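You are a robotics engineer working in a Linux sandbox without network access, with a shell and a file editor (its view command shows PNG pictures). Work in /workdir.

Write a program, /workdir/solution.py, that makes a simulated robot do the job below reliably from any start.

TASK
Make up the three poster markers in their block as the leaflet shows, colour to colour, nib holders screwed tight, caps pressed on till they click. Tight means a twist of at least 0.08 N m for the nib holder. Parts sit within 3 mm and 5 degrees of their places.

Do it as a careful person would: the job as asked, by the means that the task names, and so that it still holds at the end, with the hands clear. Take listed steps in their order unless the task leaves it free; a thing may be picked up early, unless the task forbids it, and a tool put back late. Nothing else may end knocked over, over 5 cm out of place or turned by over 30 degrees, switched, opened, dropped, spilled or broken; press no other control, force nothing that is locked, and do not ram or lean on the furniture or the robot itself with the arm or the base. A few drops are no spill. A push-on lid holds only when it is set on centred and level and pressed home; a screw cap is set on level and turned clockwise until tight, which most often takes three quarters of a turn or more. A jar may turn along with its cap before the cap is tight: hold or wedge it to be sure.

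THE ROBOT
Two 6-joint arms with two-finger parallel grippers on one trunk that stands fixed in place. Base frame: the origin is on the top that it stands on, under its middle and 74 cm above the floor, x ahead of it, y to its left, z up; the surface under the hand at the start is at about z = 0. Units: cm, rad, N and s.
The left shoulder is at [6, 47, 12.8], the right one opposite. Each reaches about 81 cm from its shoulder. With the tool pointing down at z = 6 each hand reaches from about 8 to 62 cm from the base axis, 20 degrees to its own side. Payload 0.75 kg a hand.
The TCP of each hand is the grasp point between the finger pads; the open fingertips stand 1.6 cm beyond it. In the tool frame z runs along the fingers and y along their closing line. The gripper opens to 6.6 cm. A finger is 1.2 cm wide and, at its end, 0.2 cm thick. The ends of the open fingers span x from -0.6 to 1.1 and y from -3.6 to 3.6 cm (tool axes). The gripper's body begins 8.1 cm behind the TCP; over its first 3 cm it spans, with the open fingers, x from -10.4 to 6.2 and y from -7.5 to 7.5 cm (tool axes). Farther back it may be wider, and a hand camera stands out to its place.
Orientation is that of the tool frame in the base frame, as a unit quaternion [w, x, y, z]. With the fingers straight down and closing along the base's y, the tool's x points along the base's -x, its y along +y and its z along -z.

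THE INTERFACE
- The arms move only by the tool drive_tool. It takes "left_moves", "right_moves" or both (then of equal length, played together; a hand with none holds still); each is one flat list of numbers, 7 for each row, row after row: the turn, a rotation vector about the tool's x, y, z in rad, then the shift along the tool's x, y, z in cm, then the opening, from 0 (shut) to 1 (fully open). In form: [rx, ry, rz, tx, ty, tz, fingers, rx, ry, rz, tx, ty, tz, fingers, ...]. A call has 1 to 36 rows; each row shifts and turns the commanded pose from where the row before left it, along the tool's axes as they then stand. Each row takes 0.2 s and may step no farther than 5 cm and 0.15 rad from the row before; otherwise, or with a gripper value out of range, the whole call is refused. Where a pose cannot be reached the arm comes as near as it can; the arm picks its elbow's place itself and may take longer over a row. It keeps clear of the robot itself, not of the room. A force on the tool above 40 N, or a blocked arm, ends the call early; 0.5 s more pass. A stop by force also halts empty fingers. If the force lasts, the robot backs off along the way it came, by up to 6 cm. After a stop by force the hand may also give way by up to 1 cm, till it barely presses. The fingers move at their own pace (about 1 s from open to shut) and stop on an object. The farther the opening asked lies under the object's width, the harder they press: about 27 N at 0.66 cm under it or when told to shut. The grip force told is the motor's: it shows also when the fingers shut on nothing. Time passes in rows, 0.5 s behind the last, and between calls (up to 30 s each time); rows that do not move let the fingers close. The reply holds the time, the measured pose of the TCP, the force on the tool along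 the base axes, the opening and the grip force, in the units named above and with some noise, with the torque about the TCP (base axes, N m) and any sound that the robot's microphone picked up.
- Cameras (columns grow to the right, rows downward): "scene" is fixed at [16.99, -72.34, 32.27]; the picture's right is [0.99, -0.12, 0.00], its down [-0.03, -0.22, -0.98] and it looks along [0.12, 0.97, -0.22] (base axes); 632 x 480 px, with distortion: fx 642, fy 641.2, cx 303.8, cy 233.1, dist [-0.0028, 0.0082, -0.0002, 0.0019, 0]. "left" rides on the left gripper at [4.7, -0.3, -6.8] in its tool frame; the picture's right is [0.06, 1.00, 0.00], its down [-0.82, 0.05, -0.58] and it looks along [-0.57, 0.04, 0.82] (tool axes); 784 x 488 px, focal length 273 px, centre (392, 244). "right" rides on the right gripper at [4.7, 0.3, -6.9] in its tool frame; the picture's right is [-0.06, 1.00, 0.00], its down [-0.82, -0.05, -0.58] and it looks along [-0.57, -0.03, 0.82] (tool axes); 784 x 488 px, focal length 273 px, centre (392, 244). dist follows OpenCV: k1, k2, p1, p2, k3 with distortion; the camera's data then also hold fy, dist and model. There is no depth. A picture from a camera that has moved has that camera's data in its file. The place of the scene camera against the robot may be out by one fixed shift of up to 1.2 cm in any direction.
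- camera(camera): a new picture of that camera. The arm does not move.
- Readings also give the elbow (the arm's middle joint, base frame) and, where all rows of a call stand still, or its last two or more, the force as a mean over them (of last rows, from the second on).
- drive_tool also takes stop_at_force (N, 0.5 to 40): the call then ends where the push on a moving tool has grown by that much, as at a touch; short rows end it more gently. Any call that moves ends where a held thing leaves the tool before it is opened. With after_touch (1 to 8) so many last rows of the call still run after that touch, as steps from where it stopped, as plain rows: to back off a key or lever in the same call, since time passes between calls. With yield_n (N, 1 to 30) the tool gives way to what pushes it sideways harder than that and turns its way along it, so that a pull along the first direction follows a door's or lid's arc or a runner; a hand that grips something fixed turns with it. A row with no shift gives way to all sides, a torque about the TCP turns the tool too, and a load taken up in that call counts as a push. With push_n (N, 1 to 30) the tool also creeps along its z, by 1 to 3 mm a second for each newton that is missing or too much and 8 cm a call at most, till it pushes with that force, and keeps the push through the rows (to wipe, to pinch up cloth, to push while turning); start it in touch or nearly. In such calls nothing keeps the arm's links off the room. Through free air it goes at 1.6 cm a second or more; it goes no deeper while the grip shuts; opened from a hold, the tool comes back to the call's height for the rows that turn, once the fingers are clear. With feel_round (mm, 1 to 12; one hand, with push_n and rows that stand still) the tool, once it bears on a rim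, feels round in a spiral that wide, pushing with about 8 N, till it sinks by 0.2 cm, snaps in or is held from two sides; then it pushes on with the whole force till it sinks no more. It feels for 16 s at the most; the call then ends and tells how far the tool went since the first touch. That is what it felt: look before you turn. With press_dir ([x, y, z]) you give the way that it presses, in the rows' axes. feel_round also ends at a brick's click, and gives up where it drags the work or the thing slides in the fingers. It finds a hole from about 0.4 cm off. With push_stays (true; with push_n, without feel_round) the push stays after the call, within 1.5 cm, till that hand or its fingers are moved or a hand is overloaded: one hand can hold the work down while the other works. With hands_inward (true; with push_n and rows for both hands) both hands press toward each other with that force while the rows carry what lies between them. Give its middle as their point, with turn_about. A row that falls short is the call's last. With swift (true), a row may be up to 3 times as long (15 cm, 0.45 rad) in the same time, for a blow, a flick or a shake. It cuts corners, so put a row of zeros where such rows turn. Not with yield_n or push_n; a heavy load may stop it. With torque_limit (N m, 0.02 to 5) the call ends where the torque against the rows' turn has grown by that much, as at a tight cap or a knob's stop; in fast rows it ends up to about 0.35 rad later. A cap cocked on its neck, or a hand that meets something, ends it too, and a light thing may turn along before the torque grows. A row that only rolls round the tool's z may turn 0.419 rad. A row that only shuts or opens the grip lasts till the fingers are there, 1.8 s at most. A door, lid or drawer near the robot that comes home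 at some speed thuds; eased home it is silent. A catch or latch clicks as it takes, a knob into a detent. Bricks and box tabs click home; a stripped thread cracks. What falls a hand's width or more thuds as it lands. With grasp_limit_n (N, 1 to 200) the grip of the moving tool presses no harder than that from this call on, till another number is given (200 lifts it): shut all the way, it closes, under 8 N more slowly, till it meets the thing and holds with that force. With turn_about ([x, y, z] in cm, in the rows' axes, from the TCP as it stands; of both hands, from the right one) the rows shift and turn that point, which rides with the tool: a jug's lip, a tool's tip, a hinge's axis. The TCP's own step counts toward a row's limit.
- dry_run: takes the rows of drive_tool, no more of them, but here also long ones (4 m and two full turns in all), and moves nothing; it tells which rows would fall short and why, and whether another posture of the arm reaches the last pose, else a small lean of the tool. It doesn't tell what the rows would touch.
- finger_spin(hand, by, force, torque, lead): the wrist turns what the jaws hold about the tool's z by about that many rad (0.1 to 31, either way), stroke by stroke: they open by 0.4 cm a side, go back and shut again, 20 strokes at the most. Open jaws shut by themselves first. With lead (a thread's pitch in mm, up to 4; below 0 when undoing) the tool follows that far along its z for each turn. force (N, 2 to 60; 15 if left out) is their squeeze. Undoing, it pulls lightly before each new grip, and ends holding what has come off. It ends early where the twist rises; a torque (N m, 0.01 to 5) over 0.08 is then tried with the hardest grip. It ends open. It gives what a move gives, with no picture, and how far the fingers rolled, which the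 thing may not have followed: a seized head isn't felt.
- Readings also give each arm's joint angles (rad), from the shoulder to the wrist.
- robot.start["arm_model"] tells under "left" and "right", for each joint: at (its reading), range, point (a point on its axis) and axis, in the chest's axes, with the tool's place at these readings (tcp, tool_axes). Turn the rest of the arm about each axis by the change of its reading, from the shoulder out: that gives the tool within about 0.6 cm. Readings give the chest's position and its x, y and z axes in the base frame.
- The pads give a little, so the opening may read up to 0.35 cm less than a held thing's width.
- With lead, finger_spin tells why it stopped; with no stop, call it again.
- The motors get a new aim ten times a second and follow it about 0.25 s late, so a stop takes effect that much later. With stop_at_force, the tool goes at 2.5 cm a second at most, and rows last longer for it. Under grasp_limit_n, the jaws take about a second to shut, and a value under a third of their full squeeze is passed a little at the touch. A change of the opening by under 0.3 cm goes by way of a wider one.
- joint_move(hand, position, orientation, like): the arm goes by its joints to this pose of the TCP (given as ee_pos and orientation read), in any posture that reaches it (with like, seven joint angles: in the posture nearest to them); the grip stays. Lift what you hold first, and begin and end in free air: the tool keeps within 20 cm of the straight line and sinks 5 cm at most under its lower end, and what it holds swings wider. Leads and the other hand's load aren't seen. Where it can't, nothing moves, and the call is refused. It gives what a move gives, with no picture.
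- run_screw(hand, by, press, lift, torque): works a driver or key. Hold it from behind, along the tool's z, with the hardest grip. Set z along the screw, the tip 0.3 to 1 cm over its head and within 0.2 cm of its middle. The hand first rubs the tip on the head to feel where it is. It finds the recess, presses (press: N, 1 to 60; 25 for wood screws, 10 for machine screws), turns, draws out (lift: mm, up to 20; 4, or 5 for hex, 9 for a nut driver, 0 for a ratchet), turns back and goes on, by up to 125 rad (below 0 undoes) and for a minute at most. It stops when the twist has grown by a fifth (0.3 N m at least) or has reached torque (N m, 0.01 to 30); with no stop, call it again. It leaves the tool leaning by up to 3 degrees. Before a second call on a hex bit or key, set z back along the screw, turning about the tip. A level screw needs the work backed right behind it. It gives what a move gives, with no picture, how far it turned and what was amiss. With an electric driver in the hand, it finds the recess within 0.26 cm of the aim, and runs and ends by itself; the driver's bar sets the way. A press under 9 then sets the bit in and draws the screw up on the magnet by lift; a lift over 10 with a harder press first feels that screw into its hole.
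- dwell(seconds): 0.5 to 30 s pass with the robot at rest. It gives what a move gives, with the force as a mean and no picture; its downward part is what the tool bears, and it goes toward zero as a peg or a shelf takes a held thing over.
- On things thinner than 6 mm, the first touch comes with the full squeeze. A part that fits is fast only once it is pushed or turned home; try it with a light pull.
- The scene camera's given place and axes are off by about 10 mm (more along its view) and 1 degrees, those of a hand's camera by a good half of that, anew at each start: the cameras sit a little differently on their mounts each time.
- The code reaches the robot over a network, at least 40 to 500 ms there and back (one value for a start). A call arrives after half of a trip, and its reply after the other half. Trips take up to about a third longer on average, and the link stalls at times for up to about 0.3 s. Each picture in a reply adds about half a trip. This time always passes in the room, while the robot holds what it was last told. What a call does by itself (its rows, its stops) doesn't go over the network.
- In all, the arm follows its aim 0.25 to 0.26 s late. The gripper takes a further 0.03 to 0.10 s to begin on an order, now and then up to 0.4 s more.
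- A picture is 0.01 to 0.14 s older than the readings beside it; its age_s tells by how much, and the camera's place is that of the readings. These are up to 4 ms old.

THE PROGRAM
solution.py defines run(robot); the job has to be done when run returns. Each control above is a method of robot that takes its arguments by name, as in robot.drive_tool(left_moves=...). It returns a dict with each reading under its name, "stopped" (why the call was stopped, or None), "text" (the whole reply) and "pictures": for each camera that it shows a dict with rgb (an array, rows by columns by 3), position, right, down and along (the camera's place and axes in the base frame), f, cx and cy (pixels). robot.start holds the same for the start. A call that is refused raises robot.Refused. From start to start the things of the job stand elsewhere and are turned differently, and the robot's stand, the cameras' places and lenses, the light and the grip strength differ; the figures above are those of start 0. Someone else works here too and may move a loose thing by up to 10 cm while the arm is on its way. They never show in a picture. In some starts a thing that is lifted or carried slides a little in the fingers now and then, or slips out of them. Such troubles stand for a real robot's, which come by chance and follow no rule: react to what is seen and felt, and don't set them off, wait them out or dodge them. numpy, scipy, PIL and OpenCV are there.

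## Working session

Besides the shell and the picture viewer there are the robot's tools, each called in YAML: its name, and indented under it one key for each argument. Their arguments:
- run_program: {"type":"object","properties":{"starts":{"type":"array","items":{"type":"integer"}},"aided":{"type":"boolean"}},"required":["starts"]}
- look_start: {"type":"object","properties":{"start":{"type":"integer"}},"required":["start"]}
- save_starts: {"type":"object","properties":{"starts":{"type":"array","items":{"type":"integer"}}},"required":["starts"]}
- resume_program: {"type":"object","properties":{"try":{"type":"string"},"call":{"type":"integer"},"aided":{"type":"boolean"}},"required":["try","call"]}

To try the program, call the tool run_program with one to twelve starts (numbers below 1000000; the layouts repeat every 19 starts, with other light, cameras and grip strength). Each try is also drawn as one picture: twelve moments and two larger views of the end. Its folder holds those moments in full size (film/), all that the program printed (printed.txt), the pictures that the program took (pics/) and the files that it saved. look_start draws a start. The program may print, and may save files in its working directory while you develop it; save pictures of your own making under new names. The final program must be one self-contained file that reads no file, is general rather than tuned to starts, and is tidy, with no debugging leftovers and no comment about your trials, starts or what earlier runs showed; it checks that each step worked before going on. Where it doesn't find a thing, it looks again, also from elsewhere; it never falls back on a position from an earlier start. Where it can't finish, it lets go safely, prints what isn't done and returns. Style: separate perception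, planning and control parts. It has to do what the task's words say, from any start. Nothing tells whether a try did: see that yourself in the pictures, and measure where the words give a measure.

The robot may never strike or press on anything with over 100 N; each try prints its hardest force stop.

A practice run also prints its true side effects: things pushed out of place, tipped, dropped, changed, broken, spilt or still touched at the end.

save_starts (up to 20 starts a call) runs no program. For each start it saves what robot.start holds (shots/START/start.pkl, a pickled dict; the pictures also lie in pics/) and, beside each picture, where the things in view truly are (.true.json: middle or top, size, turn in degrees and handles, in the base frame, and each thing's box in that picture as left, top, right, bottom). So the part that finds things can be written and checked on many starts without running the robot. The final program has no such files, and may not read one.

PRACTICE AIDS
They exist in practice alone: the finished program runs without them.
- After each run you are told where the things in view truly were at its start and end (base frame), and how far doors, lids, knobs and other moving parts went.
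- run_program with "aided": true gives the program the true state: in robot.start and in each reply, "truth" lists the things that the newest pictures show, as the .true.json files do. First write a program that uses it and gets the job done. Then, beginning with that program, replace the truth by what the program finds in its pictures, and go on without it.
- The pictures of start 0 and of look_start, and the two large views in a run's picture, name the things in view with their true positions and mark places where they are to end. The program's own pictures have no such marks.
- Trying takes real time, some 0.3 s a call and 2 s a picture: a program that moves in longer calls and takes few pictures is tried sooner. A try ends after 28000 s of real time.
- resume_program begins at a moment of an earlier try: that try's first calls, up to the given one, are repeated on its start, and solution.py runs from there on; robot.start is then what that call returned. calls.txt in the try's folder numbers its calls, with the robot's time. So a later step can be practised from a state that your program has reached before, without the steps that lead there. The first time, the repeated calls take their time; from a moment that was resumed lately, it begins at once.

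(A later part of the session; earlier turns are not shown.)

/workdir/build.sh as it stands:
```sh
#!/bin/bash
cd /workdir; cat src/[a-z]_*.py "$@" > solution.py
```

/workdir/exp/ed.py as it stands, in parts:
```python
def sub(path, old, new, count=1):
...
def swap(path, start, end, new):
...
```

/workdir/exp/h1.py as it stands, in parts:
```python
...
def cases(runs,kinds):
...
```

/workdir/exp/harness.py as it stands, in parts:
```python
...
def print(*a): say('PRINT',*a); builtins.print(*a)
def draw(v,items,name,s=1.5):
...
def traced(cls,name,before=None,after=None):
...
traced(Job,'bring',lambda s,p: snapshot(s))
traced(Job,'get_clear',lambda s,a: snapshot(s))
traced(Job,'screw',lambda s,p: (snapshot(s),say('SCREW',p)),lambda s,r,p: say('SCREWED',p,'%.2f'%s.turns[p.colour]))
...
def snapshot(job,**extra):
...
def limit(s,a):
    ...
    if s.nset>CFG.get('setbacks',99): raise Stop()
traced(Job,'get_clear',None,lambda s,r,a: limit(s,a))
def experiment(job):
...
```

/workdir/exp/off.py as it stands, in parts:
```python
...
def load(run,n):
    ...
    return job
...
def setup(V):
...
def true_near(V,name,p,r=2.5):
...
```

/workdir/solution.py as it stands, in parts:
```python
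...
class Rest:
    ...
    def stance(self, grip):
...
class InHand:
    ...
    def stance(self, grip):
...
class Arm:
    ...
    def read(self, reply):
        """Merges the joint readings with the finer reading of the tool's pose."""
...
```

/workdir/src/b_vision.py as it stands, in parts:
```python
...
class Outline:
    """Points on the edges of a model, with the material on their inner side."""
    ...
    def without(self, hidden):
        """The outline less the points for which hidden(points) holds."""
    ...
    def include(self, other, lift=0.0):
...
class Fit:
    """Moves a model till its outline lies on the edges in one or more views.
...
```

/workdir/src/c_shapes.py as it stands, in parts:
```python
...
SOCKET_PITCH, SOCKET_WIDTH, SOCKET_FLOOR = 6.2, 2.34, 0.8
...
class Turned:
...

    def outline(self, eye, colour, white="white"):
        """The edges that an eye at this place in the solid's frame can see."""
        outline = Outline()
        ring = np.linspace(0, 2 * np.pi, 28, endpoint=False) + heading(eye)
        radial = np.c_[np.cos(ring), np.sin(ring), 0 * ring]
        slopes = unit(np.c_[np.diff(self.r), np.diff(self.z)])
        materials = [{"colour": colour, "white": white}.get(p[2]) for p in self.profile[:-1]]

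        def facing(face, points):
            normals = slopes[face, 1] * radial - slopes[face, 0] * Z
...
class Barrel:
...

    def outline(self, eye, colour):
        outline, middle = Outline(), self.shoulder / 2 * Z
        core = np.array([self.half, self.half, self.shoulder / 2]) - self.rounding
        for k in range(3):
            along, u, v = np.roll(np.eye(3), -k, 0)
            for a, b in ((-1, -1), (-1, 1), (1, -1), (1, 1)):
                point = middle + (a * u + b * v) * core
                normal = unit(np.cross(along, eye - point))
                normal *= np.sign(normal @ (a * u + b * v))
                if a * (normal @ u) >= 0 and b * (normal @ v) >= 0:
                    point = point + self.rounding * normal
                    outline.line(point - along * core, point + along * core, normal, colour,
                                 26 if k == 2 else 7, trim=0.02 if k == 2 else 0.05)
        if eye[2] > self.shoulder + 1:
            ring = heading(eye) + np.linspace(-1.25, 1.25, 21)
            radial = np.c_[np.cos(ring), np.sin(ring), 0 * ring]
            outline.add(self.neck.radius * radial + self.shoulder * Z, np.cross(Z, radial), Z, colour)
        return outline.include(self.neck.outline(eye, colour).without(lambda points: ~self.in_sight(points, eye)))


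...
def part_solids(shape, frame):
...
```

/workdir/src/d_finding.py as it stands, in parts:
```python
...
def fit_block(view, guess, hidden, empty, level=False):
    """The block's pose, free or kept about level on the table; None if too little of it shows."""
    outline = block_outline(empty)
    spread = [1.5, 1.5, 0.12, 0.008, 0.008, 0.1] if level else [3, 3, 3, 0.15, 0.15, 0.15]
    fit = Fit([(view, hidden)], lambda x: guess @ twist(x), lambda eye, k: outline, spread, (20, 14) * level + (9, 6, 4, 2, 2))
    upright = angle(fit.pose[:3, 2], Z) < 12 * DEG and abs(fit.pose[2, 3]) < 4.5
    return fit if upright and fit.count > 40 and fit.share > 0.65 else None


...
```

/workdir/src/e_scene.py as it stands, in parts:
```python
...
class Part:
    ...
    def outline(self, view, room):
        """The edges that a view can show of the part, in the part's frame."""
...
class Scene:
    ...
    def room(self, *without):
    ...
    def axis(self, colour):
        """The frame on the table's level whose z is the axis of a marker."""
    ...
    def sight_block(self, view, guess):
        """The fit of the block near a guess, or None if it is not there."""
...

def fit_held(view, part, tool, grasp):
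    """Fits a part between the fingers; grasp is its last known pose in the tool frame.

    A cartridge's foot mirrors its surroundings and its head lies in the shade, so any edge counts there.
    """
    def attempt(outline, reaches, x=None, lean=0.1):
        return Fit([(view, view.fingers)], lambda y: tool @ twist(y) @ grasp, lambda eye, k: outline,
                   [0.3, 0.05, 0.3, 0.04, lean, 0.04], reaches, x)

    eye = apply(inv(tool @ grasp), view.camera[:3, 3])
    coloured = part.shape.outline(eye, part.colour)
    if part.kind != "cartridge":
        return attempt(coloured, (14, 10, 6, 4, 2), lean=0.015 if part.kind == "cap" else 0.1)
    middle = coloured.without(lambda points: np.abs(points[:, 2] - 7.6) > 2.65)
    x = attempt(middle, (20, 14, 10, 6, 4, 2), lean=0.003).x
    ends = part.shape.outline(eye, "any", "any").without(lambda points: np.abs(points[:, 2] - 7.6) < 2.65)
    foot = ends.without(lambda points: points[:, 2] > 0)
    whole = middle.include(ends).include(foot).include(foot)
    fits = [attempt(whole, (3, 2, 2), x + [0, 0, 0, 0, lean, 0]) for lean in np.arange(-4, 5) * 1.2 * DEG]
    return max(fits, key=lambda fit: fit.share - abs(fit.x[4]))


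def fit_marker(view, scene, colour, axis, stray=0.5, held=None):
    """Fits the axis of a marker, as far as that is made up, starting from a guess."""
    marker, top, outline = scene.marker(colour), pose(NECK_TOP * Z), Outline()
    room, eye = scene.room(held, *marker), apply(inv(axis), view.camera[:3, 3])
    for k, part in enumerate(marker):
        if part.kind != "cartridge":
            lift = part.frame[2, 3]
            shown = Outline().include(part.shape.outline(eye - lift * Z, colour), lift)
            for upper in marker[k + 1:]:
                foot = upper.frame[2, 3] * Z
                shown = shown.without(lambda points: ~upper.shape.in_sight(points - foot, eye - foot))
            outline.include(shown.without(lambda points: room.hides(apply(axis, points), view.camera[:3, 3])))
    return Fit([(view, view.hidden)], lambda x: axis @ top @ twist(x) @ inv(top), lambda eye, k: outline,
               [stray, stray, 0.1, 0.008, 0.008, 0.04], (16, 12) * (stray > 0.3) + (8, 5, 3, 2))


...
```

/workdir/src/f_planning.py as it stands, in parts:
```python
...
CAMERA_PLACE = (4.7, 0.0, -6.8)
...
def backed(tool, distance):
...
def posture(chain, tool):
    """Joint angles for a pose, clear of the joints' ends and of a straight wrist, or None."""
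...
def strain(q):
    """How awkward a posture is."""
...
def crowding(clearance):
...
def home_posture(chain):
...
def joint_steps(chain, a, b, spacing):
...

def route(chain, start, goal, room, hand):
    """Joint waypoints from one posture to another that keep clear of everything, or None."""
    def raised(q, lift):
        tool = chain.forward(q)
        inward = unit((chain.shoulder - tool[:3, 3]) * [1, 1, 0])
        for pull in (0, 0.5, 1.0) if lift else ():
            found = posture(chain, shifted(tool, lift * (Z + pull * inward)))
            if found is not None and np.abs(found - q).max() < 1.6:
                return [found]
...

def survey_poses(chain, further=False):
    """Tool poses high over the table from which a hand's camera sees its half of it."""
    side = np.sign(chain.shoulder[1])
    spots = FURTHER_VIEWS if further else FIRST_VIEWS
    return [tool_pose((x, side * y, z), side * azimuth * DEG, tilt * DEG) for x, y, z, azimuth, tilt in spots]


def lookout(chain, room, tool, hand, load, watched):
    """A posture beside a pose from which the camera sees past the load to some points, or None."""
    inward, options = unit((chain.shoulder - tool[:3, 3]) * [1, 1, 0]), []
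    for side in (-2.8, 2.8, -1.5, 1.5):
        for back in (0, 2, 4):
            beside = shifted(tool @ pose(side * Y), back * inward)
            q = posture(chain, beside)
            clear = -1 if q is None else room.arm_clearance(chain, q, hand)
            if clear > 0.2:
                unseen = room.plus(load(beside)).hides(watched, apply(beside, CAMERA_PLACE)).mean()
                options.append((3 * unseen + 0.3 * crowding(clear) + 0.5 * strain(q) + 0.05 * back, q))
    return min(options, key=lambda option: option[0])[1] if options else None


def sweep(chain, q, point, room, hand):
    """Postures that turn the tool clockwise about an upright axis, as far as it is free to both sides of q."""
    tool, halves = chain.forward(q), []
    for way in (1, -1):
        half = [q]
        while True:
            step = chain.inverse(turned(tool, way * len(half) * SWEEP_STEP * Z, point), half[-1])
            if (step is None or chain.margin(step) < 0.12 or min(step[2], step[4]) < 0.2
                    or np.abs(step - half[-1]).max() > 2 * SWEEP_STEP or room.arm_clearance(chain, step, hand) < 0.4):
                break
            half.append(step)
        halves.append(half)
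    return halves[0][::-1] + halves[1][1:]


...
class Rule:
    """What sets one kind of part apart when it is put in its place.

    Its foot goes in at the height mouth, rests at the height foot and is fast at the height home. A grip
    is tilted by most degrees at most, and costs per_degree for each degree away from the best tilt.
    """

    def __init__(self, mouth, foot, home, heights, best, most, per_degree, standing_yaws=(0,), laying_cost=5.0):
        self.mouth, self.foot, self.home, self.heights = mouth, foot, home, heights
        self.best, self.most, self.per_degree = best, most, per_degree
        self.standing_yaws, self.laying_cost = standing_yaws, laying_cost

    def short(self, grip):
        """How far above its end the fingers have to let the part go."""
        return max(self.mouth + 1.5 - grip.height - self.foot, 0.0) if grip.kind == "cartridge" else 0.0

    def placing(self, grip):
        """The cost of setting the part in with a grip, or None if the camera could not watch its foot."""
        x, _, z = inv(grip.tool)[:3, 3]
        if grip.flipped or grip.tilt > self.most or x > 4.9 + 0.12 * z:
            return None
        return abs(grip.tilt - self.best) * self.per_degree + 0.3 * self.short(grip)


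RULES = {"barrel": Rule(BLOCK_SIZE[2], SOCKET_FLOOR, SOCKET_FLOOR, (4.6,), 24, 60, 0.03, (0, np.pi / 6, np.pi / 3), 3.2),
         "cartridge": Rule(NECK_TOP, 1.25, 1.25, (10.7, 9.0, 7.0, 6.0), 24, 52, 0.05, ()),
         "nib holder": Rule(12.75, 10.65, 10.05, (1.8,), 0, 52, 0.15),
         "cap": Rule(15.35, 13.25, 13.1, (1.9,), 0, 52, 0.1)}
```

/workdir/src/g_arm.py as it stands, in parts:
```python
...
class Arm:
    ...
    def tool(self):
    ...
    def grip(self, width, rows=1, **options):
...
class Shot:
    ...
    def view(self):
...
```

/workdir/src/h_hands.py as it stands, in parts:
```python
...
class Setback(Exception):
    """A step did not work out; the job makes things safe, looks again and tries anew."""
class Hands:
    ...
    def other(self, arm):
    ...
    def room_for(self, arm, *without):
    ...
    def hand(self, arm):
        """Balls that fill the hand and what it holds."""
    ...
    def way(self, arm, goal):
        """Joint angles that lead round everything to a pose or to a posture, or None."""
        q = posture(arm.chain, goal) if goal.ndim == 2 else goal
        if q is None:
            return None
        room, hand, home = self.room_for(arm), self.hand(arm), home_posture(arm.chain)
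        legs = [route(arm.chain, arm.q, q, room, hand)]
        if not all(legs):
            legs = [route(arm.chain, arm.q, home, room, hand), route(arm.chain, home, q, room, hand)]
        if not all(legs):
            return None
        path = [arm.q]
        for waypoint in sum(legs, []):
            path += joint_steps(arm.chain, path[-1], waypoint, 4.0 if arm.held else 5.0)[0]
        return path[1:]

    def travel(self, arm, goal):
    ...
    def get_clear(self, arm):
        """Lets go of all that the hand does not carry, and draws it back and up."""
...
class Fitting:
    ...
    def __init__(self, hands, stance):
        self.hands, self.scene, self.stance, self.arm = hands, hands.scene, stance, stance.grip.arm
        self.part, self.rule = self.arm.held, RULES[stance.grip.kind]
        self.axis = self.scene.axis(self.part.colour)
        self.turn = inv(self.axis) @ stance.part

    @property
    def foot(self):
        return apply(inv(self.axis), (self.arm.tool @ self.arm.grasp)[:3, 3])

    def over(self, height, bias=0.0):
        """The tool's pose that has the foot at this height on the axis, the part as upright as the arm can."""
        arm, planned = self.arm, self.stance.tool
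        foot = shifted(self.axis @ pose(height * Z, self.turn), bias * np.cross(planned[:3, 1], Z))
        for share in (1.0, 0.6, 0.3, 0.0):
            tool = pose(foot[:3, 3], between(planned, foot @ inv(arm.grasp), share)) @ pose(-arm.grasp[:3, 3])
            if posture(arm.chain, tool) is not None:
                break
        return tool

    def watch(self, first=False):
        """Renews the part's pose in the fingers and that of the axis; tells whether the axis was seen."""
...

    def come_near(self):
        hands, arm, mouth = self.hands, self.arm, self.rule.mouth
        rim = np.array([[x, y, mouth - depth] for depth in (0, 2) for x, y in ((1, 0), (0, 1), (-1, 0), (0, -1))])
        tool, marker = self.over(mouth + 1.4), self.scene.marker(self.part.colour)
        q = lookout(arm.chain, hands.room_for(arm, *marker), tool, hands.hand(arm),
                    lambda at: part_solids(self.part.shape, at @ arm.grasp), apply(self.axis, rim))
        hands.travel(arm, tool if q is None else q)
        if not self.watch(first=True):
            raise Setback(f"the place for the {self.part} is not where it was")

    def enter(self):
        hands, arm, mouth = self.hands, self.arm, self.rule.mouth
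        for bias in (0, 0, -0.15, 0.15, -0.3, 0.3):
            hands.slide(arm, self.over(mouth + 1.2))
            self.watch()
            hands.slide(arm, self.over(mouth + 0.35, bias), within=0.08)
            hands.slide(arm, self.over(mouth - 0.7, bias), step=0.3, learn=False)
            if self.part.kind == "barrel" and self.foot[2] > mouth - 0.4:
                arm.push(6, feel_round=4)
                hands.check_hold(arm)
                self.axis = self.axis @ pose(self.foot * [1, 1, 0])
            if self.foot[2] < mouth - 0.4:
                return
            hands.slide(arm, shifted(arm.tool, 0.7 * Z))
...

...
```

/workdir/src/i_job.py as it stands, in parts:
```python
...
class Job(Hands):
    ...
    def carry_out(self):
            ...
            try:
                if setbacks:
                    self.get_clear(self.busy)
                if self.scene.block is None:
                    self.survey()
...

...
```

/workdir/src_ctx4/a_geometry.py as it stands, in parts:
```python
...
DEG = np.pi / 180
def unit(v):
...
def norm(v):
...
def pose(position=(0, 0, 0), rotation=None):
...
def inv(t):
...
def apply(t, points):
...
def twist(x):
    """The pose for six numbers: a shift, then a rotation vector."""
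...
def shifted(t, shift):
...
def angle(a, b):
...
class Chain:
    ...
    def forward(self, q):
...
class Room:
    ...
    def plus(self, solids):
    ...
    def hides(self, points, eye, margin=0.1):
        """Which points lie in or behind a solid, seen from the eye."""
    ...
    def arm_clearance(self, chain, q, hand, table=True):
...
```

```bash
cd /workdir; ./py exp/h1.py cartridge 035_start61 035_start62 035_start65 035_start67 2>&1 | cut -c1-170;  ./py exp/h1.py nib,cap 035_start62 2>&1 | cut -c1-170
```

```text
03562 98 red cartridge x [-0.05 -0.01 -0.07] [-0.   0.8  0.1] share 0.95 n 89 tilt 1.7/2 rel [-0.03 -0.02  0.16] n 55 off 2.9
03562 100 red cartridge x [-0.05 -0.02 -0.07] [-0.1  0.8  0.1] share 0.98 n 93 tilt 0.5/1 rel [-0.05  0.03  0.13] n 48 off 0.3
03562 117 blue cartridge x [ 0.01  0.01 -0.04] [-0.2  0.9  0.1] share 0.94 n 88 tilt 1.0/2 rel [-0.07  0.02  0.07] n 50 off 1.7
03562 119 blue cartridge x [-0.   -0.01 -0.02] [-0.2  1.   0.2] share 0.91 n 86 tilt 0.9/1 rel [-0.06 -0.02  0.08] n 43 off 0.4
03562 134 green cartridge x [-0.04  0.    0.  ] [-0.3  1.6  0.2] share 0.97 n 92 tilt 1.4/2 rel [0.02 0.02 0.05] n 54 off 2.8
03562 136 green cartridge x [-0.05 -0.02  0.03] [-0.3  1.7  0.2] share 0.94 n 90 tilt 0.4/1 rel [ 0.01 -0.01  0.04] n 43 off 0.1
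03565 138 green cartridge x [0.12 0.01 0.09] [ 0.2 -0.8 -0.3] share 0.84 n 63 tilt 1.4/1
03565 151 green cartridge x [0.15 0.   0.1 ] [ 0.1 -1.1 -0. ] share 0.90 n 72 tilt 0.4/1
mean [-0.03  0.    0.09] std [0.03 0.02 0.04] 6
03562 152 red nib holder x [-0.   -0.01 -0.  ] [-0.1 -0.2 -0.1] share 0.87 n 63 tilt 0.6/1 rel [-0.09  0.1   0.25] n 61 off 2.6
03562 154 red nib holder x [-0.01 -0.01  0.01] [ 0.  -0.  -0.1] share 0.81 n 59 tilt 0.6/1 rel [-0.15  0.05  0.13] n 56 off 0.2
03562 161 red nib holder x [-0.01 -0.01  0.01] [ 0.1 -0.1 -0.1] share 0.86 n 63 tilt 0.2/0 rel [-0.08 -0.02  0.17] n 61 off 0.1
03562 226 green nib holder x [0.02 0.   0.1 ] [ 0.  -0.6  0. ] share 0.87 n 60 tilt 1.3/1 rel [-0.16  0.08  0.2 ] n 67 off 2.6
03562 228 green nib holder x [0.01 0.   0.12] [-0.  -0.5  0. ] share 0.83 n 58 tilt 0.3/1 rel [-0.19  0.03  0.17] n 56 off 0.1
03562 290 blue nib holder x [ 0.04 -0.01 -0.01] [-0.3 -0.6 -0.1] share 0.89 n 65 tilt 0.7/1 rel [-0.09 -0.08  0.15] n 52 off 2.9
03562 292 blue nib holder x [ 0.04 -0.01 -0.01] [-0.3 -0.6 -0.1] share 0.90 n 64 tilt 0.8/1 rel [-0.17 -0.11  0.08] n 57 off 0.2
03562 364 red cap x [-0.08  0.01 -0.2 ] [0.1 0.  0.1] share 1.00 n 20 tilt 0.8/0 rel [ 0.05 -0.01 -0.1 ] n 117 off 3.0
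03562 366 red cap x [-0.05  0.01 -0.23] [0.1 0.  0.1] share 0.81 n 17 tilt 0.8/0 rel [-0.08 -0.05  0.04] n 81 off 0.3
03562 407 blue cap x [ 0.07  0.01 -0.05] [ 0.4 -0.  -0.1] share 1.00 n 23 tilt 1.3/1 rel [-0.14 -0.1   0.05] n 102 off 2.9
03562 409 blue cap x [ 0.09  0.   -0.07] [ 0.3 -0.1 -0. ] share 0.87 n 20 tilt 0.3/1 rel [-0.15 -0.05  0.11] n 82 off 0.3
03562 414 blue cap x [ 0.09  0.   -0.07] [ 0.2 -0.1 -0. ] share 0.87 n 20 tilt 0.5/0 rel [-0.17 -0.08  0.11] n 87 off 0.1
03562 431 green cap x [ 0.03 -0.   -0.01] [ 0. -0. -0.] share 1.00 n 16 tilt 0.9/1 rel [-0.07  0.02  0.03] n 121 off 2.7
03562 433 green cap x [ 0.03 -0.01 -0.01] [-0.1 -0.  -0.1] share 0.85 n 13 tilt 0.8/1 rel [-0.09 -0.03 -0.  ] n 68 off 0.1
mean [-0.11 -0.02  0.1 ] std [0.06 0.06 0.09] 14
```

```bash
cd /workdir; ./py mont.py /tmp/m.jpg 2 0.85 - /tmp/h67_37.jpg /tmp/h67_120.jpg /tmp/h65_37.jpg /tmp/h62_79.jpg
```

```text
(no output)
```

View /tmp/m.jpg

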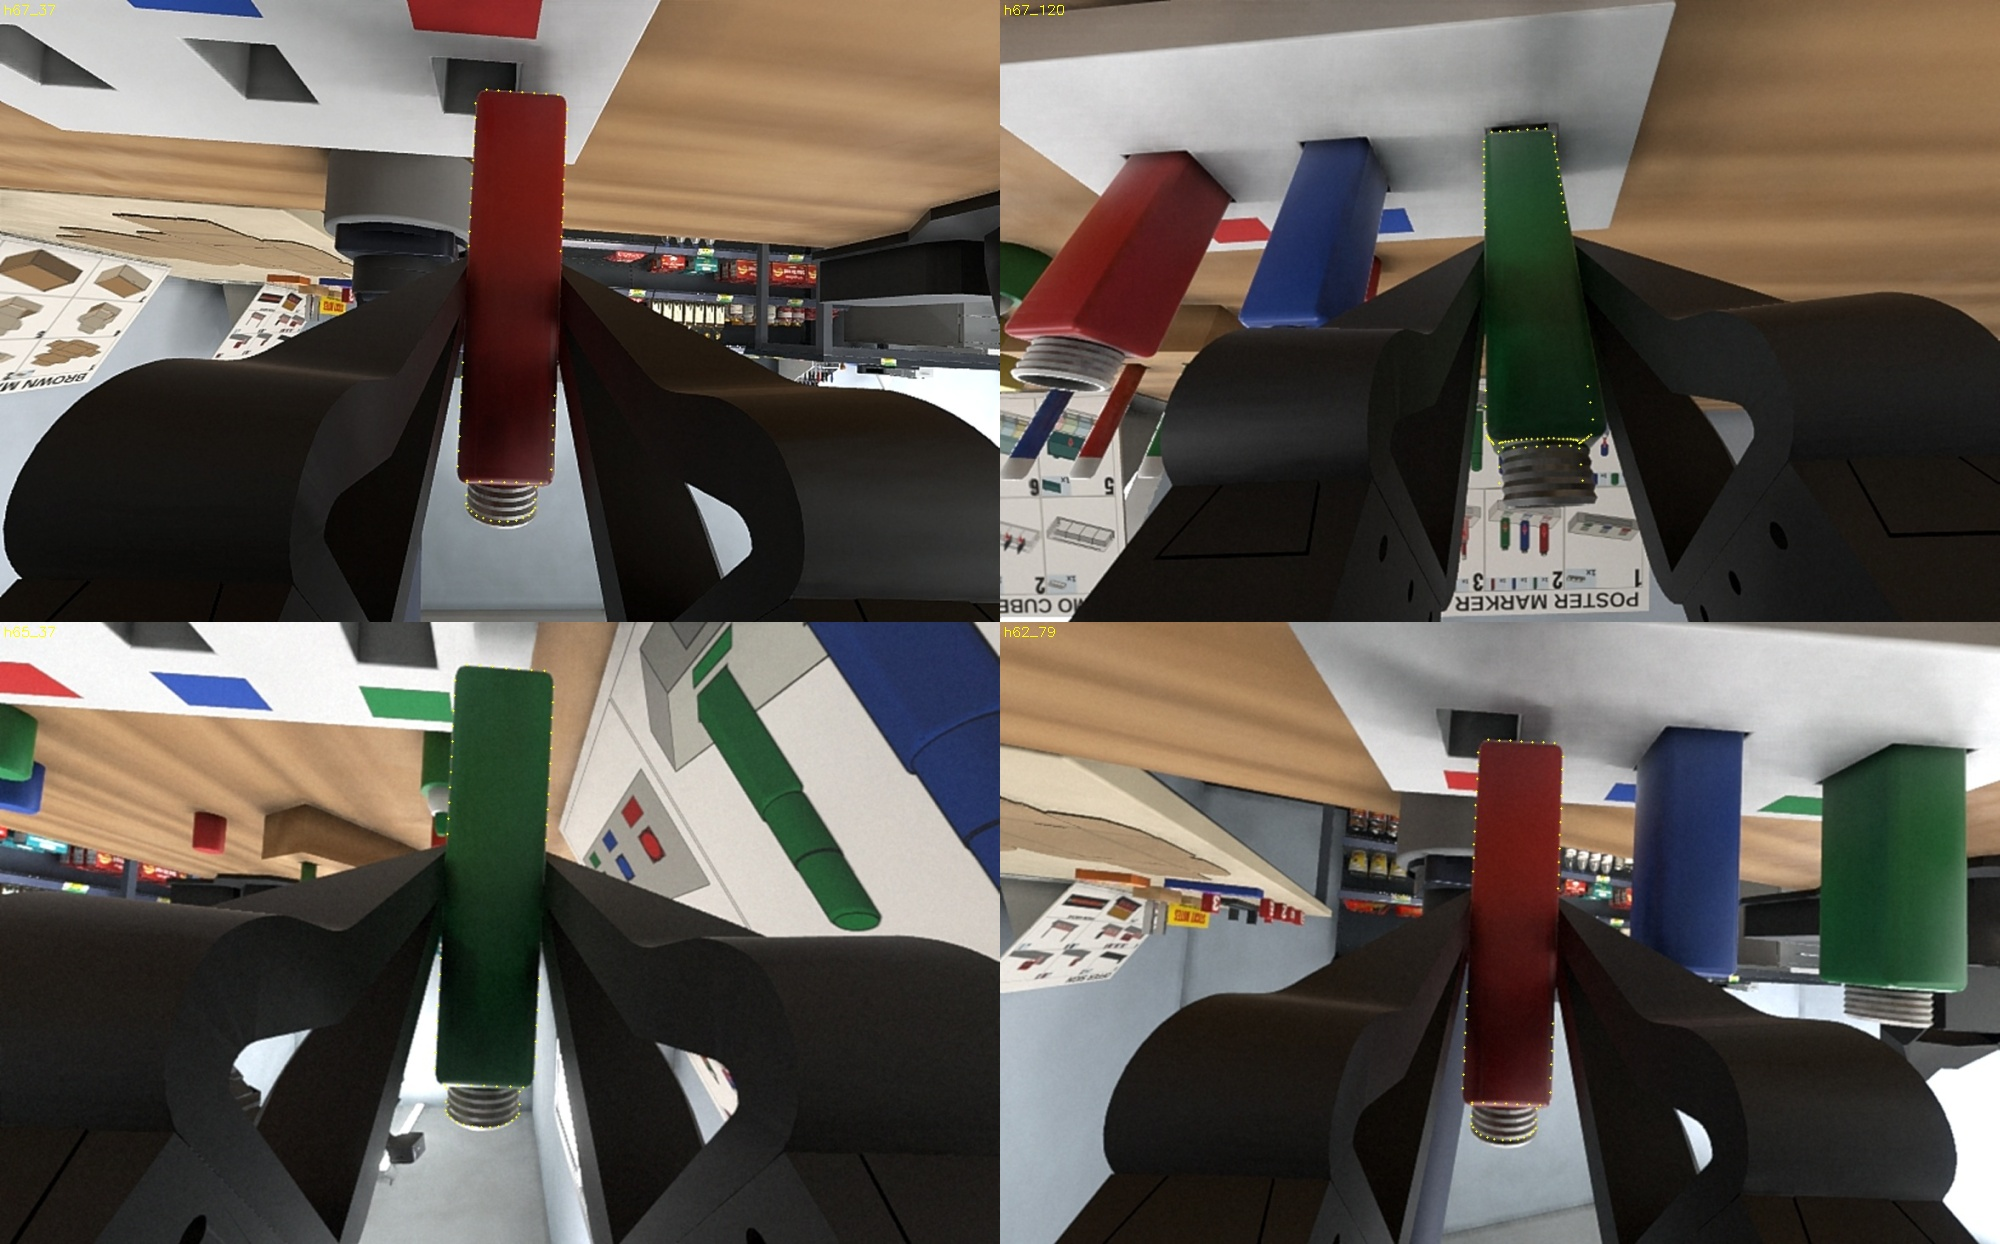

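```bash
cd /workdir; cat > exp/h2.py <<'E'
# variants of the held barrel fit
from exp.h1 import *
def attempt(view,tool,grasp,outline,reaches,spread,x=None):
    return Fit([(view, view.fingers)], lambda y: tool @ twist(y) @ grasp, lambda eye, k: outline, spread, reaches, x)
def anyof(o):
    r=Outline(); r.parts=[(p,t,n,'any',w) for p,t,n,m,w in o.parts]; return r
WIDE=[0.3,0.05,0.3,0.04,0.1,0.04]; MID=[.1,.03,.1,.01,.015,.01]; TIGHT=[.03,.02,.03,.004,.005,.004]
def variants(v,held,tool,g):
    eye=apply(inv(tool@g),v.camera[:3,3]); o=held.shape.outline(eye,held.colour); R={}
    R['none']=attempt(v,tool,g,o,(2,),[1e-4]*6)
    R['wide']=attempt(v,tool,g,o,(14,10,6,4,2),WIDE)
    R['near']=attempt(v,tool,g,o,(6,4,2),WIDE)
    R['mid']=attempt(v,tool,g,o,(6,4,2),MID)
    R['tight']=attempt(v,tool,g,o,(6,4,2),TIGHT)
    R['near+any']=attempt(v,tool,g,anyof(o),(3,2,2),WIDE,R['near'].x)
    R['mid+any']=attempt(v,tool,g,anyof(o),(3,2,2),MID,R['mid'].x)
    R['any']=attempt(v,tool,g,anyof(o),(6,4,2),MID)
    return R
E={}
for run,V,anchor in cases(sys.argv[1:],['barrel']):
    v,S,held=setup(V); tool=V['tool']; c=held.colour
    R=variants(v,held,tool,anchor); m=apply(R['wide'].pose,5.1*Z); t=true_near(V,'barrel',m,1.8)
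    f=S.sight_block(v,S.block); b=true_near(V,'block',S.block[:3,3]+1.7*Z)
    side=tool[:3,1]*[1,1,0]; Q=np.array([np.cross(unit(side),Z),unit(side),Z])
    s='%s %d %s t%d'%(run[:3]+run[9:],V['n'],held.colour[0],t['tilt'])
    for k,h in R.items():
        s+=' | %s %.1f n%d'%(k[:1]+k[-1],h.x[4]/DEG,h.count)
        if f and b and norm((S.axis(c)-h.pose)[:2,3])<8:
            kk=S.slots[c]*SOCKET_PITCH; est=apply(f.pose,[kk,0,1.7]); bb=np.array(b['centre'])+kk*np.array([np.cos(b['yaw']*DEG),np.sin(b['yaw']*DEG),0])
            e=Q@((apply(h.pose,5.1*Z)-t['centre'])-(est-bb)); E.setdefault(k,[]).append(np.r_[e,angle(h.pose[:3,2],Z)/DEG-t['tilt']]); s+=' %.2f'%e[0]
    print(s); draw(v,[R['mid+any']],'/tmp/h%s_%d.jpg'%(run[9:],V['n']))
for k,e in E.items(): print(k,np.mean(e,0),np.std(e,0),len(e))
E
./py exp/h2.py 035_start61 035_start62 035_start65 035_start67 2>&1 | cut -c1-190
```

```text
03561 36 g t0 | ne 0.0 n30 | we 0.2 n51 | nr 0.2 n53 | md 0.2 n52 | tt 0.2 n50 | ny 0.4 n61 | my 0.4 n56 | ay 0.3 n55
03561 53 g t2 | ne 0.0 n30 0.23 | we -1.5 n41 0.07 | nr -1.5 n41 0.07 | md -0.5 n41 0.15 | tt 0.1 n42 0.20 | ny -0.3 n55 0.18 | my -0.3 n54 0.19 | ay -0.3 n54 0.18
03561 55 g t1 | ne 0.0 n27 0.18 | we -1.6 n40 -0.01 | nr -1.6 n40 -0.01 | md -0.4 n39 0.09 | tt 0.2 n41 0.14 | ny -1.7 n46 -0.01 | my -0.3 n52 0.12 | ay -0.4 n49 0.11
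03562 36 g t1 | ne -0.0 n41 0.06 | we 0.5 n39 0.18 | nr 0.1 n40 0.17 | md -0.0 n41 0.16 | tt -0.1 n39 0.05 | ny -0.6 n67 0.11 | my -0.4 n64 0.11 | ay -0.4 n64 0.11
03562 38 g t1 | ne -0.0 n35 0.10 | we 0.9 n38 0.21 | nr 1.6 n40 0.25 | md 0.1 n38 0.18 | tt 0.1 n38 0.13 | ny 0.4 n55 0.16 | my -0.2 n60 0.09 | ay -0.2 n61 0.09
03562 58 b t1 | ne 0.0 n30 0.25 | we -0.5 n46 0.21 | nr -1.4 n45 0.17 | md -0.9 n44 0.18 | tt 0.0 n39 0.22 | ny -1.1 n64 0.20 | my -0.9 n64 0.20 | ay -0.8 n64 0.20
03562 60 b t0 | ne 0.0 n28 0.19 | we -0.3 n45 0.15 | nr -1.3 n46 0.10 | md -0.8 n46 0.11 | tt 0.1 n44 0.14 | ny -0.8 n65 0.13 | my -0.6 n65 0.14 | ay -0.7 n64 0.14
03562 79 r t2 | ne 0.0 n42 0.17 | we 1.1 n45 0.23 | nr 0.9 n46 0.23 | md 0.3 n49 0.22 | tt 0.1 n46 0.20 | ny 0.9 n56 0.26 | my -0.2 n54 0.21 | ay -0.7 n64 0.15
03562 81 r t2 | ne 0.0 n40 0.20 | we 0.9 n48 0.24 | nr 0.9 n49 0.24 | md 0.3 n52 0.23 | tt 0.1 n48 0.22 | ny 1.1 n60 0.26 | my 0.7 n61 0.26 | ay -0.5 n64 0.16
03565 37 g t4 | ne 0.0 n24 -0.15 | we 2.1 n44 0.01 | nr 2.1 n44 0.01 | md 1.6 n43 -0.01 | tt 0.2 n25 -0.16 | ny 2.7 n66 0.02 | my 2.0 n66 0.01 | ay 2.1 n64 0.01
03565 39 g t1 | ne 0.0 n33 -0.18 | we 2.2 n46 -0.02 | nr 2.0 n44 -0.02 | md 1.1 n47 -0.04 | tt 0.1 n35 -0.19 | ny 2.2 n62 -0.03 | my 1.7 n61 -0.04 | ay 1.6 n61 -0.04
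03565 56 b t0 | ne 0.0 n45 -0.02 | we -0.1 n51 -0.00 | nr -0.1 n51 -0.00 | md -0.1 n51 -0.01 | tt 0.0 n52 -0.01 | ny -0.8 n64 -0.01 | my -0.6 n65 -0.01 | ay -0.0 n64 -0.01
03565 58 b t1 | ne 0.0 n38 -0.01 | we -0.5 n49 -0.00 | nr -0.5 n49 -0.00 | md -0.2 n51 0.01 | tt 0.3 n48 -0.02 | ny -1.0 n62 -0.00 | my -0.6 n63 0.00 | ay 0.0 n66 0.01
03565 74 r t1 | ne 0.0 n37 | we 0.8 n34 | nr -0.4 n40 | md -0.1 n41 | tt 0.1 n38 | ny 0.1 n66 | my 0.2 n62 | ay 0.2 n63
03565 87 r t0 | ne -0.0 n34 | we 0.4 n43 | nr 1.0 n43 | md 0.6 n34 | tt 0.1 n34 | ny 2.4 n56 | my 0.7 n42 | ay 0.3 n41
03565 101 r t1 | ne 0.0 n35 | we 0.0 n52 | nr 0.8 n37 | md 0.6 n36 | tt 0.2 n34 | ny 1.1 n41 | my 0.8 n42 | ay 0.6 n39
03565 118 r t2 | ne 0.0 n30 0.15 | we -0.9 n39 0.09 | nr -0.9 n39 0.09 | md -0.8 n39 0.10 | tt -0.2 n38 0.15 | ny -0.4 n43 0.15 | my -0.4 n43 0.15 | ay -0.4 n44 0.15
03565 120 r t0 | ne 0.0 n30 0.14 | we -0.9 n39 0.08 | nr -0.9 n39 0.08 | md -0.7 n39 0.09 | tt -0.1 n38 0.13 | ny -0.5 n44 0.12 | my -0.4 n43 0.13 | ay -0.4 n44 0.13
03567 37 r t1 | ne 0.0 n46 0.28 | we 1.2 n49 0.31 | nr 0.8 n45 0.30 | md 0.0 n45 0.27 | tt 0.0 n45 0.27 | ny -1.3 n63 0.21 | my -0.9 n65 0.21 | ay -0.9 n65 0.21
03567 39 r t3 | ne 0.0 n42 0.32 | we 1.2 n47 0.31 | nr 1.2 n46 0.31 | md 0.3 n41 0.30 | tt 0.1 n45 0.30 | ny -1.2 n55 0.20 | my -0.7 n64 0.19 | ay -0.6 n63 0.19
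03567 57 b t2 | ne 0.0 n40 0.28 | we -2.4 n51 0.20 | nr -2.4 n50 0.21 | md -1.1 n44 0.24 | tt -0.1 n42 0.26 | ny -1.8 n65 0.25 | my -1.5 n59 0.26 | ay -1.4 n60 0.26
03567 59 b t1 | ne -0.0 n39 0.26 | we -2.1 n47 0.16 | nr -2.0 n46 0.16 | md -1.4 n45 0.17 | tt -0.2 n43 0.22 | ny -1.4 n63 0.22 | my -1.2 n65 0.22 | ay -1.1 n63 0.22
03567 75 g t1 | ne 0.0 n40 | we 0.9 n42 | nr 0.9 n42 | md 0.4 n42 | tt 0.1 n44 | ny -0.6 n56 | my -0.3 n58 | ay -0.3 n59
03567 89 g t1 | ne 0.0 n30 | we 2.6 n49 | nr 2.4 n49 | md 1.1 n45 | tt 0.3 n36 | ny 0.6 n54 | my 0.6 n57 | ay 0.6 n57
03567 102 g t3 | ne 0.0 n31 | we 1.2 n42 | nr 1.1 n44 | md 0.6 n44 | tt 0.3 n37 | ny 0.3 n63 | my 0.4 n62 | ay 0.5 n62
03567 118 g t1 | ne 0.0 n28 0.12 | we 2.1 n44 0.35 | nr -0.7 n45 0.05 | md -0.5 n45 0.07 | tt -0.2 n44 0.10 | ny -0.4 n59 0.09 | my -0.4 n59 0.10 | ay -0.2 n64 0.11
03567 120 g t3 | ne 0.0 n28 | we 4.3 n50 | nr -0.6 n49 | md -0.4 n51 | tt -0.1 n47 | ny -0.2 n62 | my -0.2 n62 | ay 0.1 n69
none [ 0.13  0.06  0.04 -0.22] [0.14 0.04 0.05 1.28] 19
wide [ 0.14  0.07 -0.01 -0.06] [0.12 0.04 0.06 0.78] 19
near [ 0.13  0.07 -0.01 -0.13] [0.11 0.04 0.04 0.73] 19
mid [ 0.13  0.06 -0.01 -0.28] [0.1  0.04 0.05 0.79] 19
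tight [ 0.12  0.06  0.01 -0.19] [0.13 0.04 0.04 1.25] 19
near+any [ 0.13  0.06 -0.02 -0.1 ] [0.09 0.05 0.04 0.66] 19
mid+any [ 0.13  0.06 -0.01 -0.19] [0.09 0.04 0.04 0.77] 19
any [ 0.12  0.06 -0.01 -0.22] [0.08 0.04 0.04 0.7 ] 19
```

```bash
cd /workdir; cat > /tmp/e1.py <<'E'
from exp.ed import *
# held barrel
sub('src/c_shapes.py','''    def outline(self, eye, colour):
        outline, middle = Outline()''','''    def outline(self, eye, colour, white="white"):
        outline, middle = Outline()''')
sub('src/c_shapes.py','self.neck.outline(eye, colour).without','self.neck.outline(eye, colour, white).without')
swap('src/e_scene.py','def fit_held(','def fit_marker(','''def fit_held(view, part, tool, grasp):
    """Fits a part between the fingers; grasp is its last known pose in the tool frame.

    The tops of the long parts lie in the hand's shade and their feet mirror the table, so any edge counts there.
    """
    def attempt(outline, reaches, x=None, lean=0.1, stray=0.3):
        return Fit([(view, view.fingers)], lambda y: tool @ twist(y) @ grasp, lambda eye, k: outline,
                   np.r_[stray, 0.05, stray, 0.12 * stray, lean, 0.12 * stray], reaches, x)

    eye = apply(inv(tool @ grasp), view.camera[:3, 3])
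    coloured, plain = part.shape.outline(eye, part.colour), part.shape.outline(eye, "any", "any")
    if part.kind == "barrel":
        kept = attempt(plain, (6, 4, 2), lean=0.015, stray=0.1)
        slid = attempt(plain, (3, 2, 2), attempt(coloured, (24, 14, 10, 6, 4, 2)).x)
        return slid if slid.count > kept.count + 7 else kept
    if part.kind != "cartridge":
        return attempt(coloured, (14, 10, 6, 4, 2), lean=0.015 if part.kind == "cap" else 0.1)
    middle = coloured.without(lambda points: np.abs(points[:, 2] - 7.6) > 2.65)
    x = attempt(middle, (20, 14, 10, 6, 4, 2), lean=0.003).x
    ends = plain.without(lambda points: np.abs(points[:, 2] - 7.6) < 2.65)
    foot = ends.without(lambda points: points[:, 2] > 0)
    whole = middle.include(ends).include(foot).include(foot)
    fits = [attempt(whole, (3, 2, 2), x + [0, 0, 0, 0, lean, 0]) for lean in np.arange(-4, 5) * 1.2 * DEG]
    return max(fits, key=lambda fit: fit.share - abs(fit.x[4]))


''')
sub('src/d_finding.py','''    return fit if upright and fit.count > 40 and fit.share > 0.65 else None''',
'''    enough = fit.count > 40 or (level and fit.count > 24 and fit.sigma[:2].max() < 0.12)
    return fit if upright and enough and fit.share > 0.65 else None''')
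# route
swap('src/f_planning.py','def route(','def survey_poses(','''def route(chain, start, goal, room, hand, margin):
    """Joint waypoints from one posture to another that keep a margin from everything, or None."""
    def beside(q, tools):
        found = (posture(chain, tool) for tool in tools)
        return next(([near] for near in found if near is not None and np.abs(near - q).max() < 1.6), [])

    def raised(q, lift):
        tool = chain.forward(q)
        inward = unit((chain.shoulder - tool[:3, 3]) * [1, 1, 0])
        return beside(q, [shifted(tool, lift * (Z + pull * inward)) for pull in (0, 0.5, 1.0)])

    def exits(q):
        back = beside(q, [backed(chain.forward(q), 5)])
        return [[], *(raised(q, lift) for lift in (4, 9, 16)), back, *(back + raised(drawn, 9) for drawn in back)]

    ends = [(chain.forward(q)[:3, 3], room.arm_clearance(chain, q, hand)) for q in (start, goal)]
    known = {}

    def free(a, b):
        key = (a.tobytes(), b.tobytes())
        if key not in known:
            steps = joint_steps(chain, a, b, 1.6)[0]
            known[key] = all(room.arm_clearance(chain, q, hand) > min(margin, *(
                gap - 0.15 + 0.06 * margin * norm(chain.forward(q)[:3, 3] - at) for at, gap in ends)) for q in steps[::3] + steps)
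        return known[key]

    home, outs, ins = home_posture(chain), exits(start), exits(goal)
    middles = [[]] + [[q] for q in raised((start + goal) / 2, 8) + raised((start + goal) / 2, 16)] + [[home]]
    middles += [[np.r_[home[:3], start[3:]], np.r_[home[:3], goal[3:]]]]
    middles += [[np.r_[start[0], home[1:3], start[3:]], np.r_[goal[0], home[1:3], goal[3:]]]]
    ways = [[start, *a, *m, *b[::-1], goal] for a in outs for m in middles for b in ins]
    ways.sort(key=lambda way: sum(np.abs((b - a) * [3, 3, 2, 1, 1, 0.6]).sum() + 0.1 for a, b in zip(way, way[1:])))
    return next((way[1:] for way in ways if all(free(a, b) for a, b in zip(way, way[1:]))), None)


''')
swap('src/f_planning.py','def lookout(','def sweep(','''def in_picture(tool, points):
    """Which points lie within the upper edge of the hand camera's picture."""
    x, _, z = apply(inv(tool), points).T
    return x < 4.9 + 0.12 * z


def lookouts(chain, room, tool, hand, load, watched):
    """Postures beside a pose from which the camera sees past the load to some points: the best on each side."""
    ways = [unit(way * [1, 1, 0]) for way in (np.cross(Z, tool[:3, 1]), chain.shoulder - tool[:3, 3])]
    backs, options = [0 * Z] + [length * way for way in ways for length in (2, 4)], {-1: [], 1: []}
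    for side in (-2.8, 2.8, -1.5, 1.5):
        for back in backs:
            beside = shifted(tool @ pose(side * Y), back)
            q = posture(chain, beside)
            clear = -1 if q is None else room.arm_clearance(chain, q, hand)
            if clear > 0.2:
                unseen = room.plus(load(beside)).hides(watched, apply(beside, CAMERA_PLACE)) | ~in_picture(beside, watched)
                options[np.sign(side)].append((3 * unseen.mean() + 0.3 * crowding(clear) + 0.5 * strain(q) + 0.05 * norm(back), q))
    best = [min(some, key=lambda option: option[0]) for some in options.values() if some]
    return [q for _, q in sorted(best, key=lambda option: option[0])]


''')
sub('src/f_planning.py','''        x, _, z = inv(grip.tool)[:3, 3]
        if grip.flipped or grip.tilt > self.most or x > 4.9 + 0.12 * z:''','''        if grip.flipped or grip.tilt > self.most or not in_picture(grip.tool, 0 * Z):''')
sub('src/f_planning.py','''    Its foot goes in at the height mouth, rests at the height foot and is fast at the height home. A grip
    is tilted by most degrees at most, and costs per_degree for each degree away from the best tilt.
    """

    def __init__(self, mouth, foot, home, heights, best, most, per_degree, standing_yaws=(0,), laying_cost=5.0):
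        self.mouth, self.foot, self.home, self.heights = mouth, foot, home, heights
''','''    Its foot goes in at the height mouth, rests at the height foot and is fast at the height home. In the fingers
    it looks farther from the camera than it is, by bias. A grip is at one of the heights on the part and tilted
    by most degrees at most; it costs per_degree for each degree away from the best tilt.
    """

    def __init__(self, mouth, foot, home, bias, heights, best, most, per_degree, standing_yaws=(0,), laying_cost=5.0):
        self.mouth, self.foot, self.home, self.bias, self.heights = mouth, foot, home, bias, heights
''')
sub('src/f_planning.py','SOCKET_FLOOR, SOCKET_FLOOR, (4.6,)','SOCKET_FLOOR, SOCKET_FLOOR, 0.1, (4.6,)')
sub('src/f_planning.py','1.25, 1.25, (10.7','1.25, 1.25, 0.0, (10.7')
sub('src/f_planning.py','10.05, (1.8,)','10.05, -0.12, (1.8,)')
sub('src/f_planning.py','13.1, (1.9,)','13.1, -0.07, (1.9,)')
swap('src/h_hands.py','        legs = [route(arm.chain, arm.q, q, room, hand)]','        path = [arm.q]','''        options = ([route(arm.chain, a, b, room, hand, margin) for a, b in zip(stops, stops[1:])]
                   for margin in (2.0, 0.7) for stops in ((arm.q, q), (arm.q, home, q)))
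        legs = next(filter(all, options), None)
        if legs is None:
            return None
''')
sub('src/h_hands.py','bias * np.cross(planned[:3, 1], Z))','(self.rule.bias + bias) * np.cross(planned[:3, 1], Z))')
swap('src/h_hands.py','    def come_near(self):','    def enter(self):','''    def come_near(self):
        hands, arm, mouth = self.hands, self.arm, self.rule.mouth
        marks = [[x, y, mouth - depth] for depth in (0, 2) for x, y in ((1, 0), (0, 1), (-1, 0), (0, -1))]
        if self.part.kind == "barrel":
            marks = [[x, y, mouth + 0.2] for x in (-1.4, 1.4) for y in (-3.6, -2.0, -1.2, 1.2, 4.0)]
        tool, marker = self.over(mouth + 1.4), self.scene.marker(self.part.colour)
        for goal in lookouts(arm.chain, hands.room_for(arm, *marker), tool, hands.hand(arm),
                             lambda at: part_solids(self.part.shape, at @ arm.grasp), apply(self.axis, marks)) or [tool]:
            hands.travel(arm, goal)
            if self.watch(first=True):
                return
        raise Setback(f"the place for the {self.part} is not where it was")

''')
sub('src/h_hands.py','self.axis = self.axis @ pose(self.foot * [1, 1, 0])','self.axis = shifted(self.axis, (arm.tool[:3, 3] - self.over(mouth)[:3, 3]) * [1, 1, 0])')
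sub('src/i_job.py','''                if setbacks:
                    self.get_clear(self.busy)
''','''                for arm in (self.busy, self.other(self.busy)) if setbacks else ():
                    self.get_clear(arm)
''')
sub('exp/harness.py',"traced(Job,'get_clear',None,lambda s,r,a: limit(s,a))","traced(Job,'search',lambda s: limit(s,0))")
sub('exp/harness.py',"traced(Job,'get_clear',lambda s,a: snapshot(s))","traced(Job,'get_clear',lambda s,a: a is s.busy and snapshot(s))")
E
./py /tmp/e1.py; cat exp/ed.py; ./py exp/h1.py barrel 035_start61 035_start62 035_start65 035_start67 2>&1 | cut -c1-170 | tail -16; echo "{'setbacks':5}" > cfg.txt; ./build.sh exp/harness.py
```

```text
def sub(path, old, new, count=1):
    path='/workdir/'+path
    s=open(path).read()
    assert old in s, (path, old[:60])
    open(path,'w').write(s.replace(old,new,count))
def swap(path, start, end, new):
    path='/workdir/'+path
    s=open(path).read(); a=s.index(start); b=s.index(end,a) if end else len(s)
    open(path,'w').write(s[:a]+new+s[b:])
03565 58 blue barrel x [0.11 0.   0.08] [0.4 0.  0.3] share 0.98 n 66 tilt 0.4/1 rel [0.01 0.06 0.02] n 54 off 0.1
03565 74 red barrel x [0.11 0.   0.08] [ 0.   0.2 -0.1] share 0.95 n 63 tilt 0.9/1 rel [0.12 0.04 0.02] n 40 off 2.7
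03565 87 red barrel x [0.15 0.   0.3 ] [-0.3  1.1 -0.3] share 0.97 n 66 tilt 0.5/0 rel [0.06 0.07 0.09] n 30 off 3.0
03565 101 red barrel x [0.2  0.01 0.3 ] [-0.2  1.  -0.3] share 0.96 n 64 tilt 0.8/1
03565 118 red barrel x [ 0.02 -0.    0.02] [-0.2 -0.4  0. ] share 0.90 n 44 tilt 1.0/2 rel [0.15 0.09 0.02] n 69 off 3.0
03565 120 red barrel x [ 0.02 -0.    0.02] [ 0.  -0.4  0.4] share 0.90 n 44 tilt 0.8/0 rel [0.13 0.02 0.02] n 68 off 0.2
03567 37 red barrel x [ 0.06 -0.01 -0.04] [-0.2 -1.  -0.1] share 0.97 n 65 tilt 1.0/1 rel [ 0.21  0.07 -0.02] n 93 off 1.3
03567 39 red barrel x [ 0.12 -0.01 -0.08] [-0.1 -0.6  0.1] share 0.95 n 63 tilt 2.3/3 rel [ 0.19  0.05 -0.01] n 88 off 0.0
03567 57 blue barrel x [ 0.08 -0.01  0.02] [-0.4 -1.4 -0.2] share 0.92 n 60 tilt 0.9/2 rel [0.26 0.13 0.03] n 58 off 1.5
03567 59 blue barrel x [ 0.08 -0.01  0.01] [-0.3 -1.1 -0.2] share 0.98 n 63 tilt 2.0/1 rel [0.22 0.08 0.02] n 65 off 0.1
03567 75 green barrel x [ 0.03 -0.01  0.02] [-0.2 -0.3 -0.1] share 0.92 n 60 tilt 0.6/1 rel [ 0.16 -0.   -0.  ] n 36 off 1.8
03567 89 green barrel x [ 0.04 -0.    0.14] [-0.2  0.6 -0.1] share 0.85 n 57 tilt 0.4/1 rel [ 0.15  0.08 -0.02] n 36 off 1.5
03567 102 green barrel x [ 0.08 -0.    0.14] [-0.1  0.5  0. ] share 0.96 n 63 tilt 2.2/3
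03567 118 green barrel x [0.02 0.02 0.02] [ 0.4 -0.2  0.4] share 0.80 n 65 tilt 0.8/1 rel [ 0.11  0.07 -0.05] n 55 off 1.6
03567 120 green barrel x [0.02 0.02 0.01] [0.1 0.1 0.1] share 0.84 n 69 tilt 2.6/3
mean [ 0.12  0.06 -0.  ] std [0.08 0.04 0.04] 23
```

```bash
cd /workdir; cat > /tmp/e1.py <<'E'
from exp.ed import *
sub('src/h_hands.py','self.axis = shifted(self.axis, (arm.tool[:3, 3] - self.over(mouth)[:3, 3]) * [1, 1, 0])','self.axis = self.axis @ pose(self.foot * [1, 1, 0])')
sub('src/h_hands.py','''        self.turn = inv(self.axis) @ stance.part
''','''        self.turn, self.away = inv(self.axis) @ stance.part, np.cross(stance.tool[:3, 1], Z)
''')
sub('src/h_hands.py','(self.arm.tool @ self.arm.grasp)[:3, 3])','(self.arm.tool @ self.arm.grasp)[:3, 3] - self.rule.bias * self.away)')
sub('src/h_hands.py','(self.rule.bias + bias) * np.cross(planned[:3, 1], Z))','(self.rule.bias + bias) * self.away)')
E
./py /tmp/e1.py; ./build.sh exp/harness.py; ./py -c "
import ast;ast.parse(open('/workdir/solution.py').read())"
```

```text
(no output)
```

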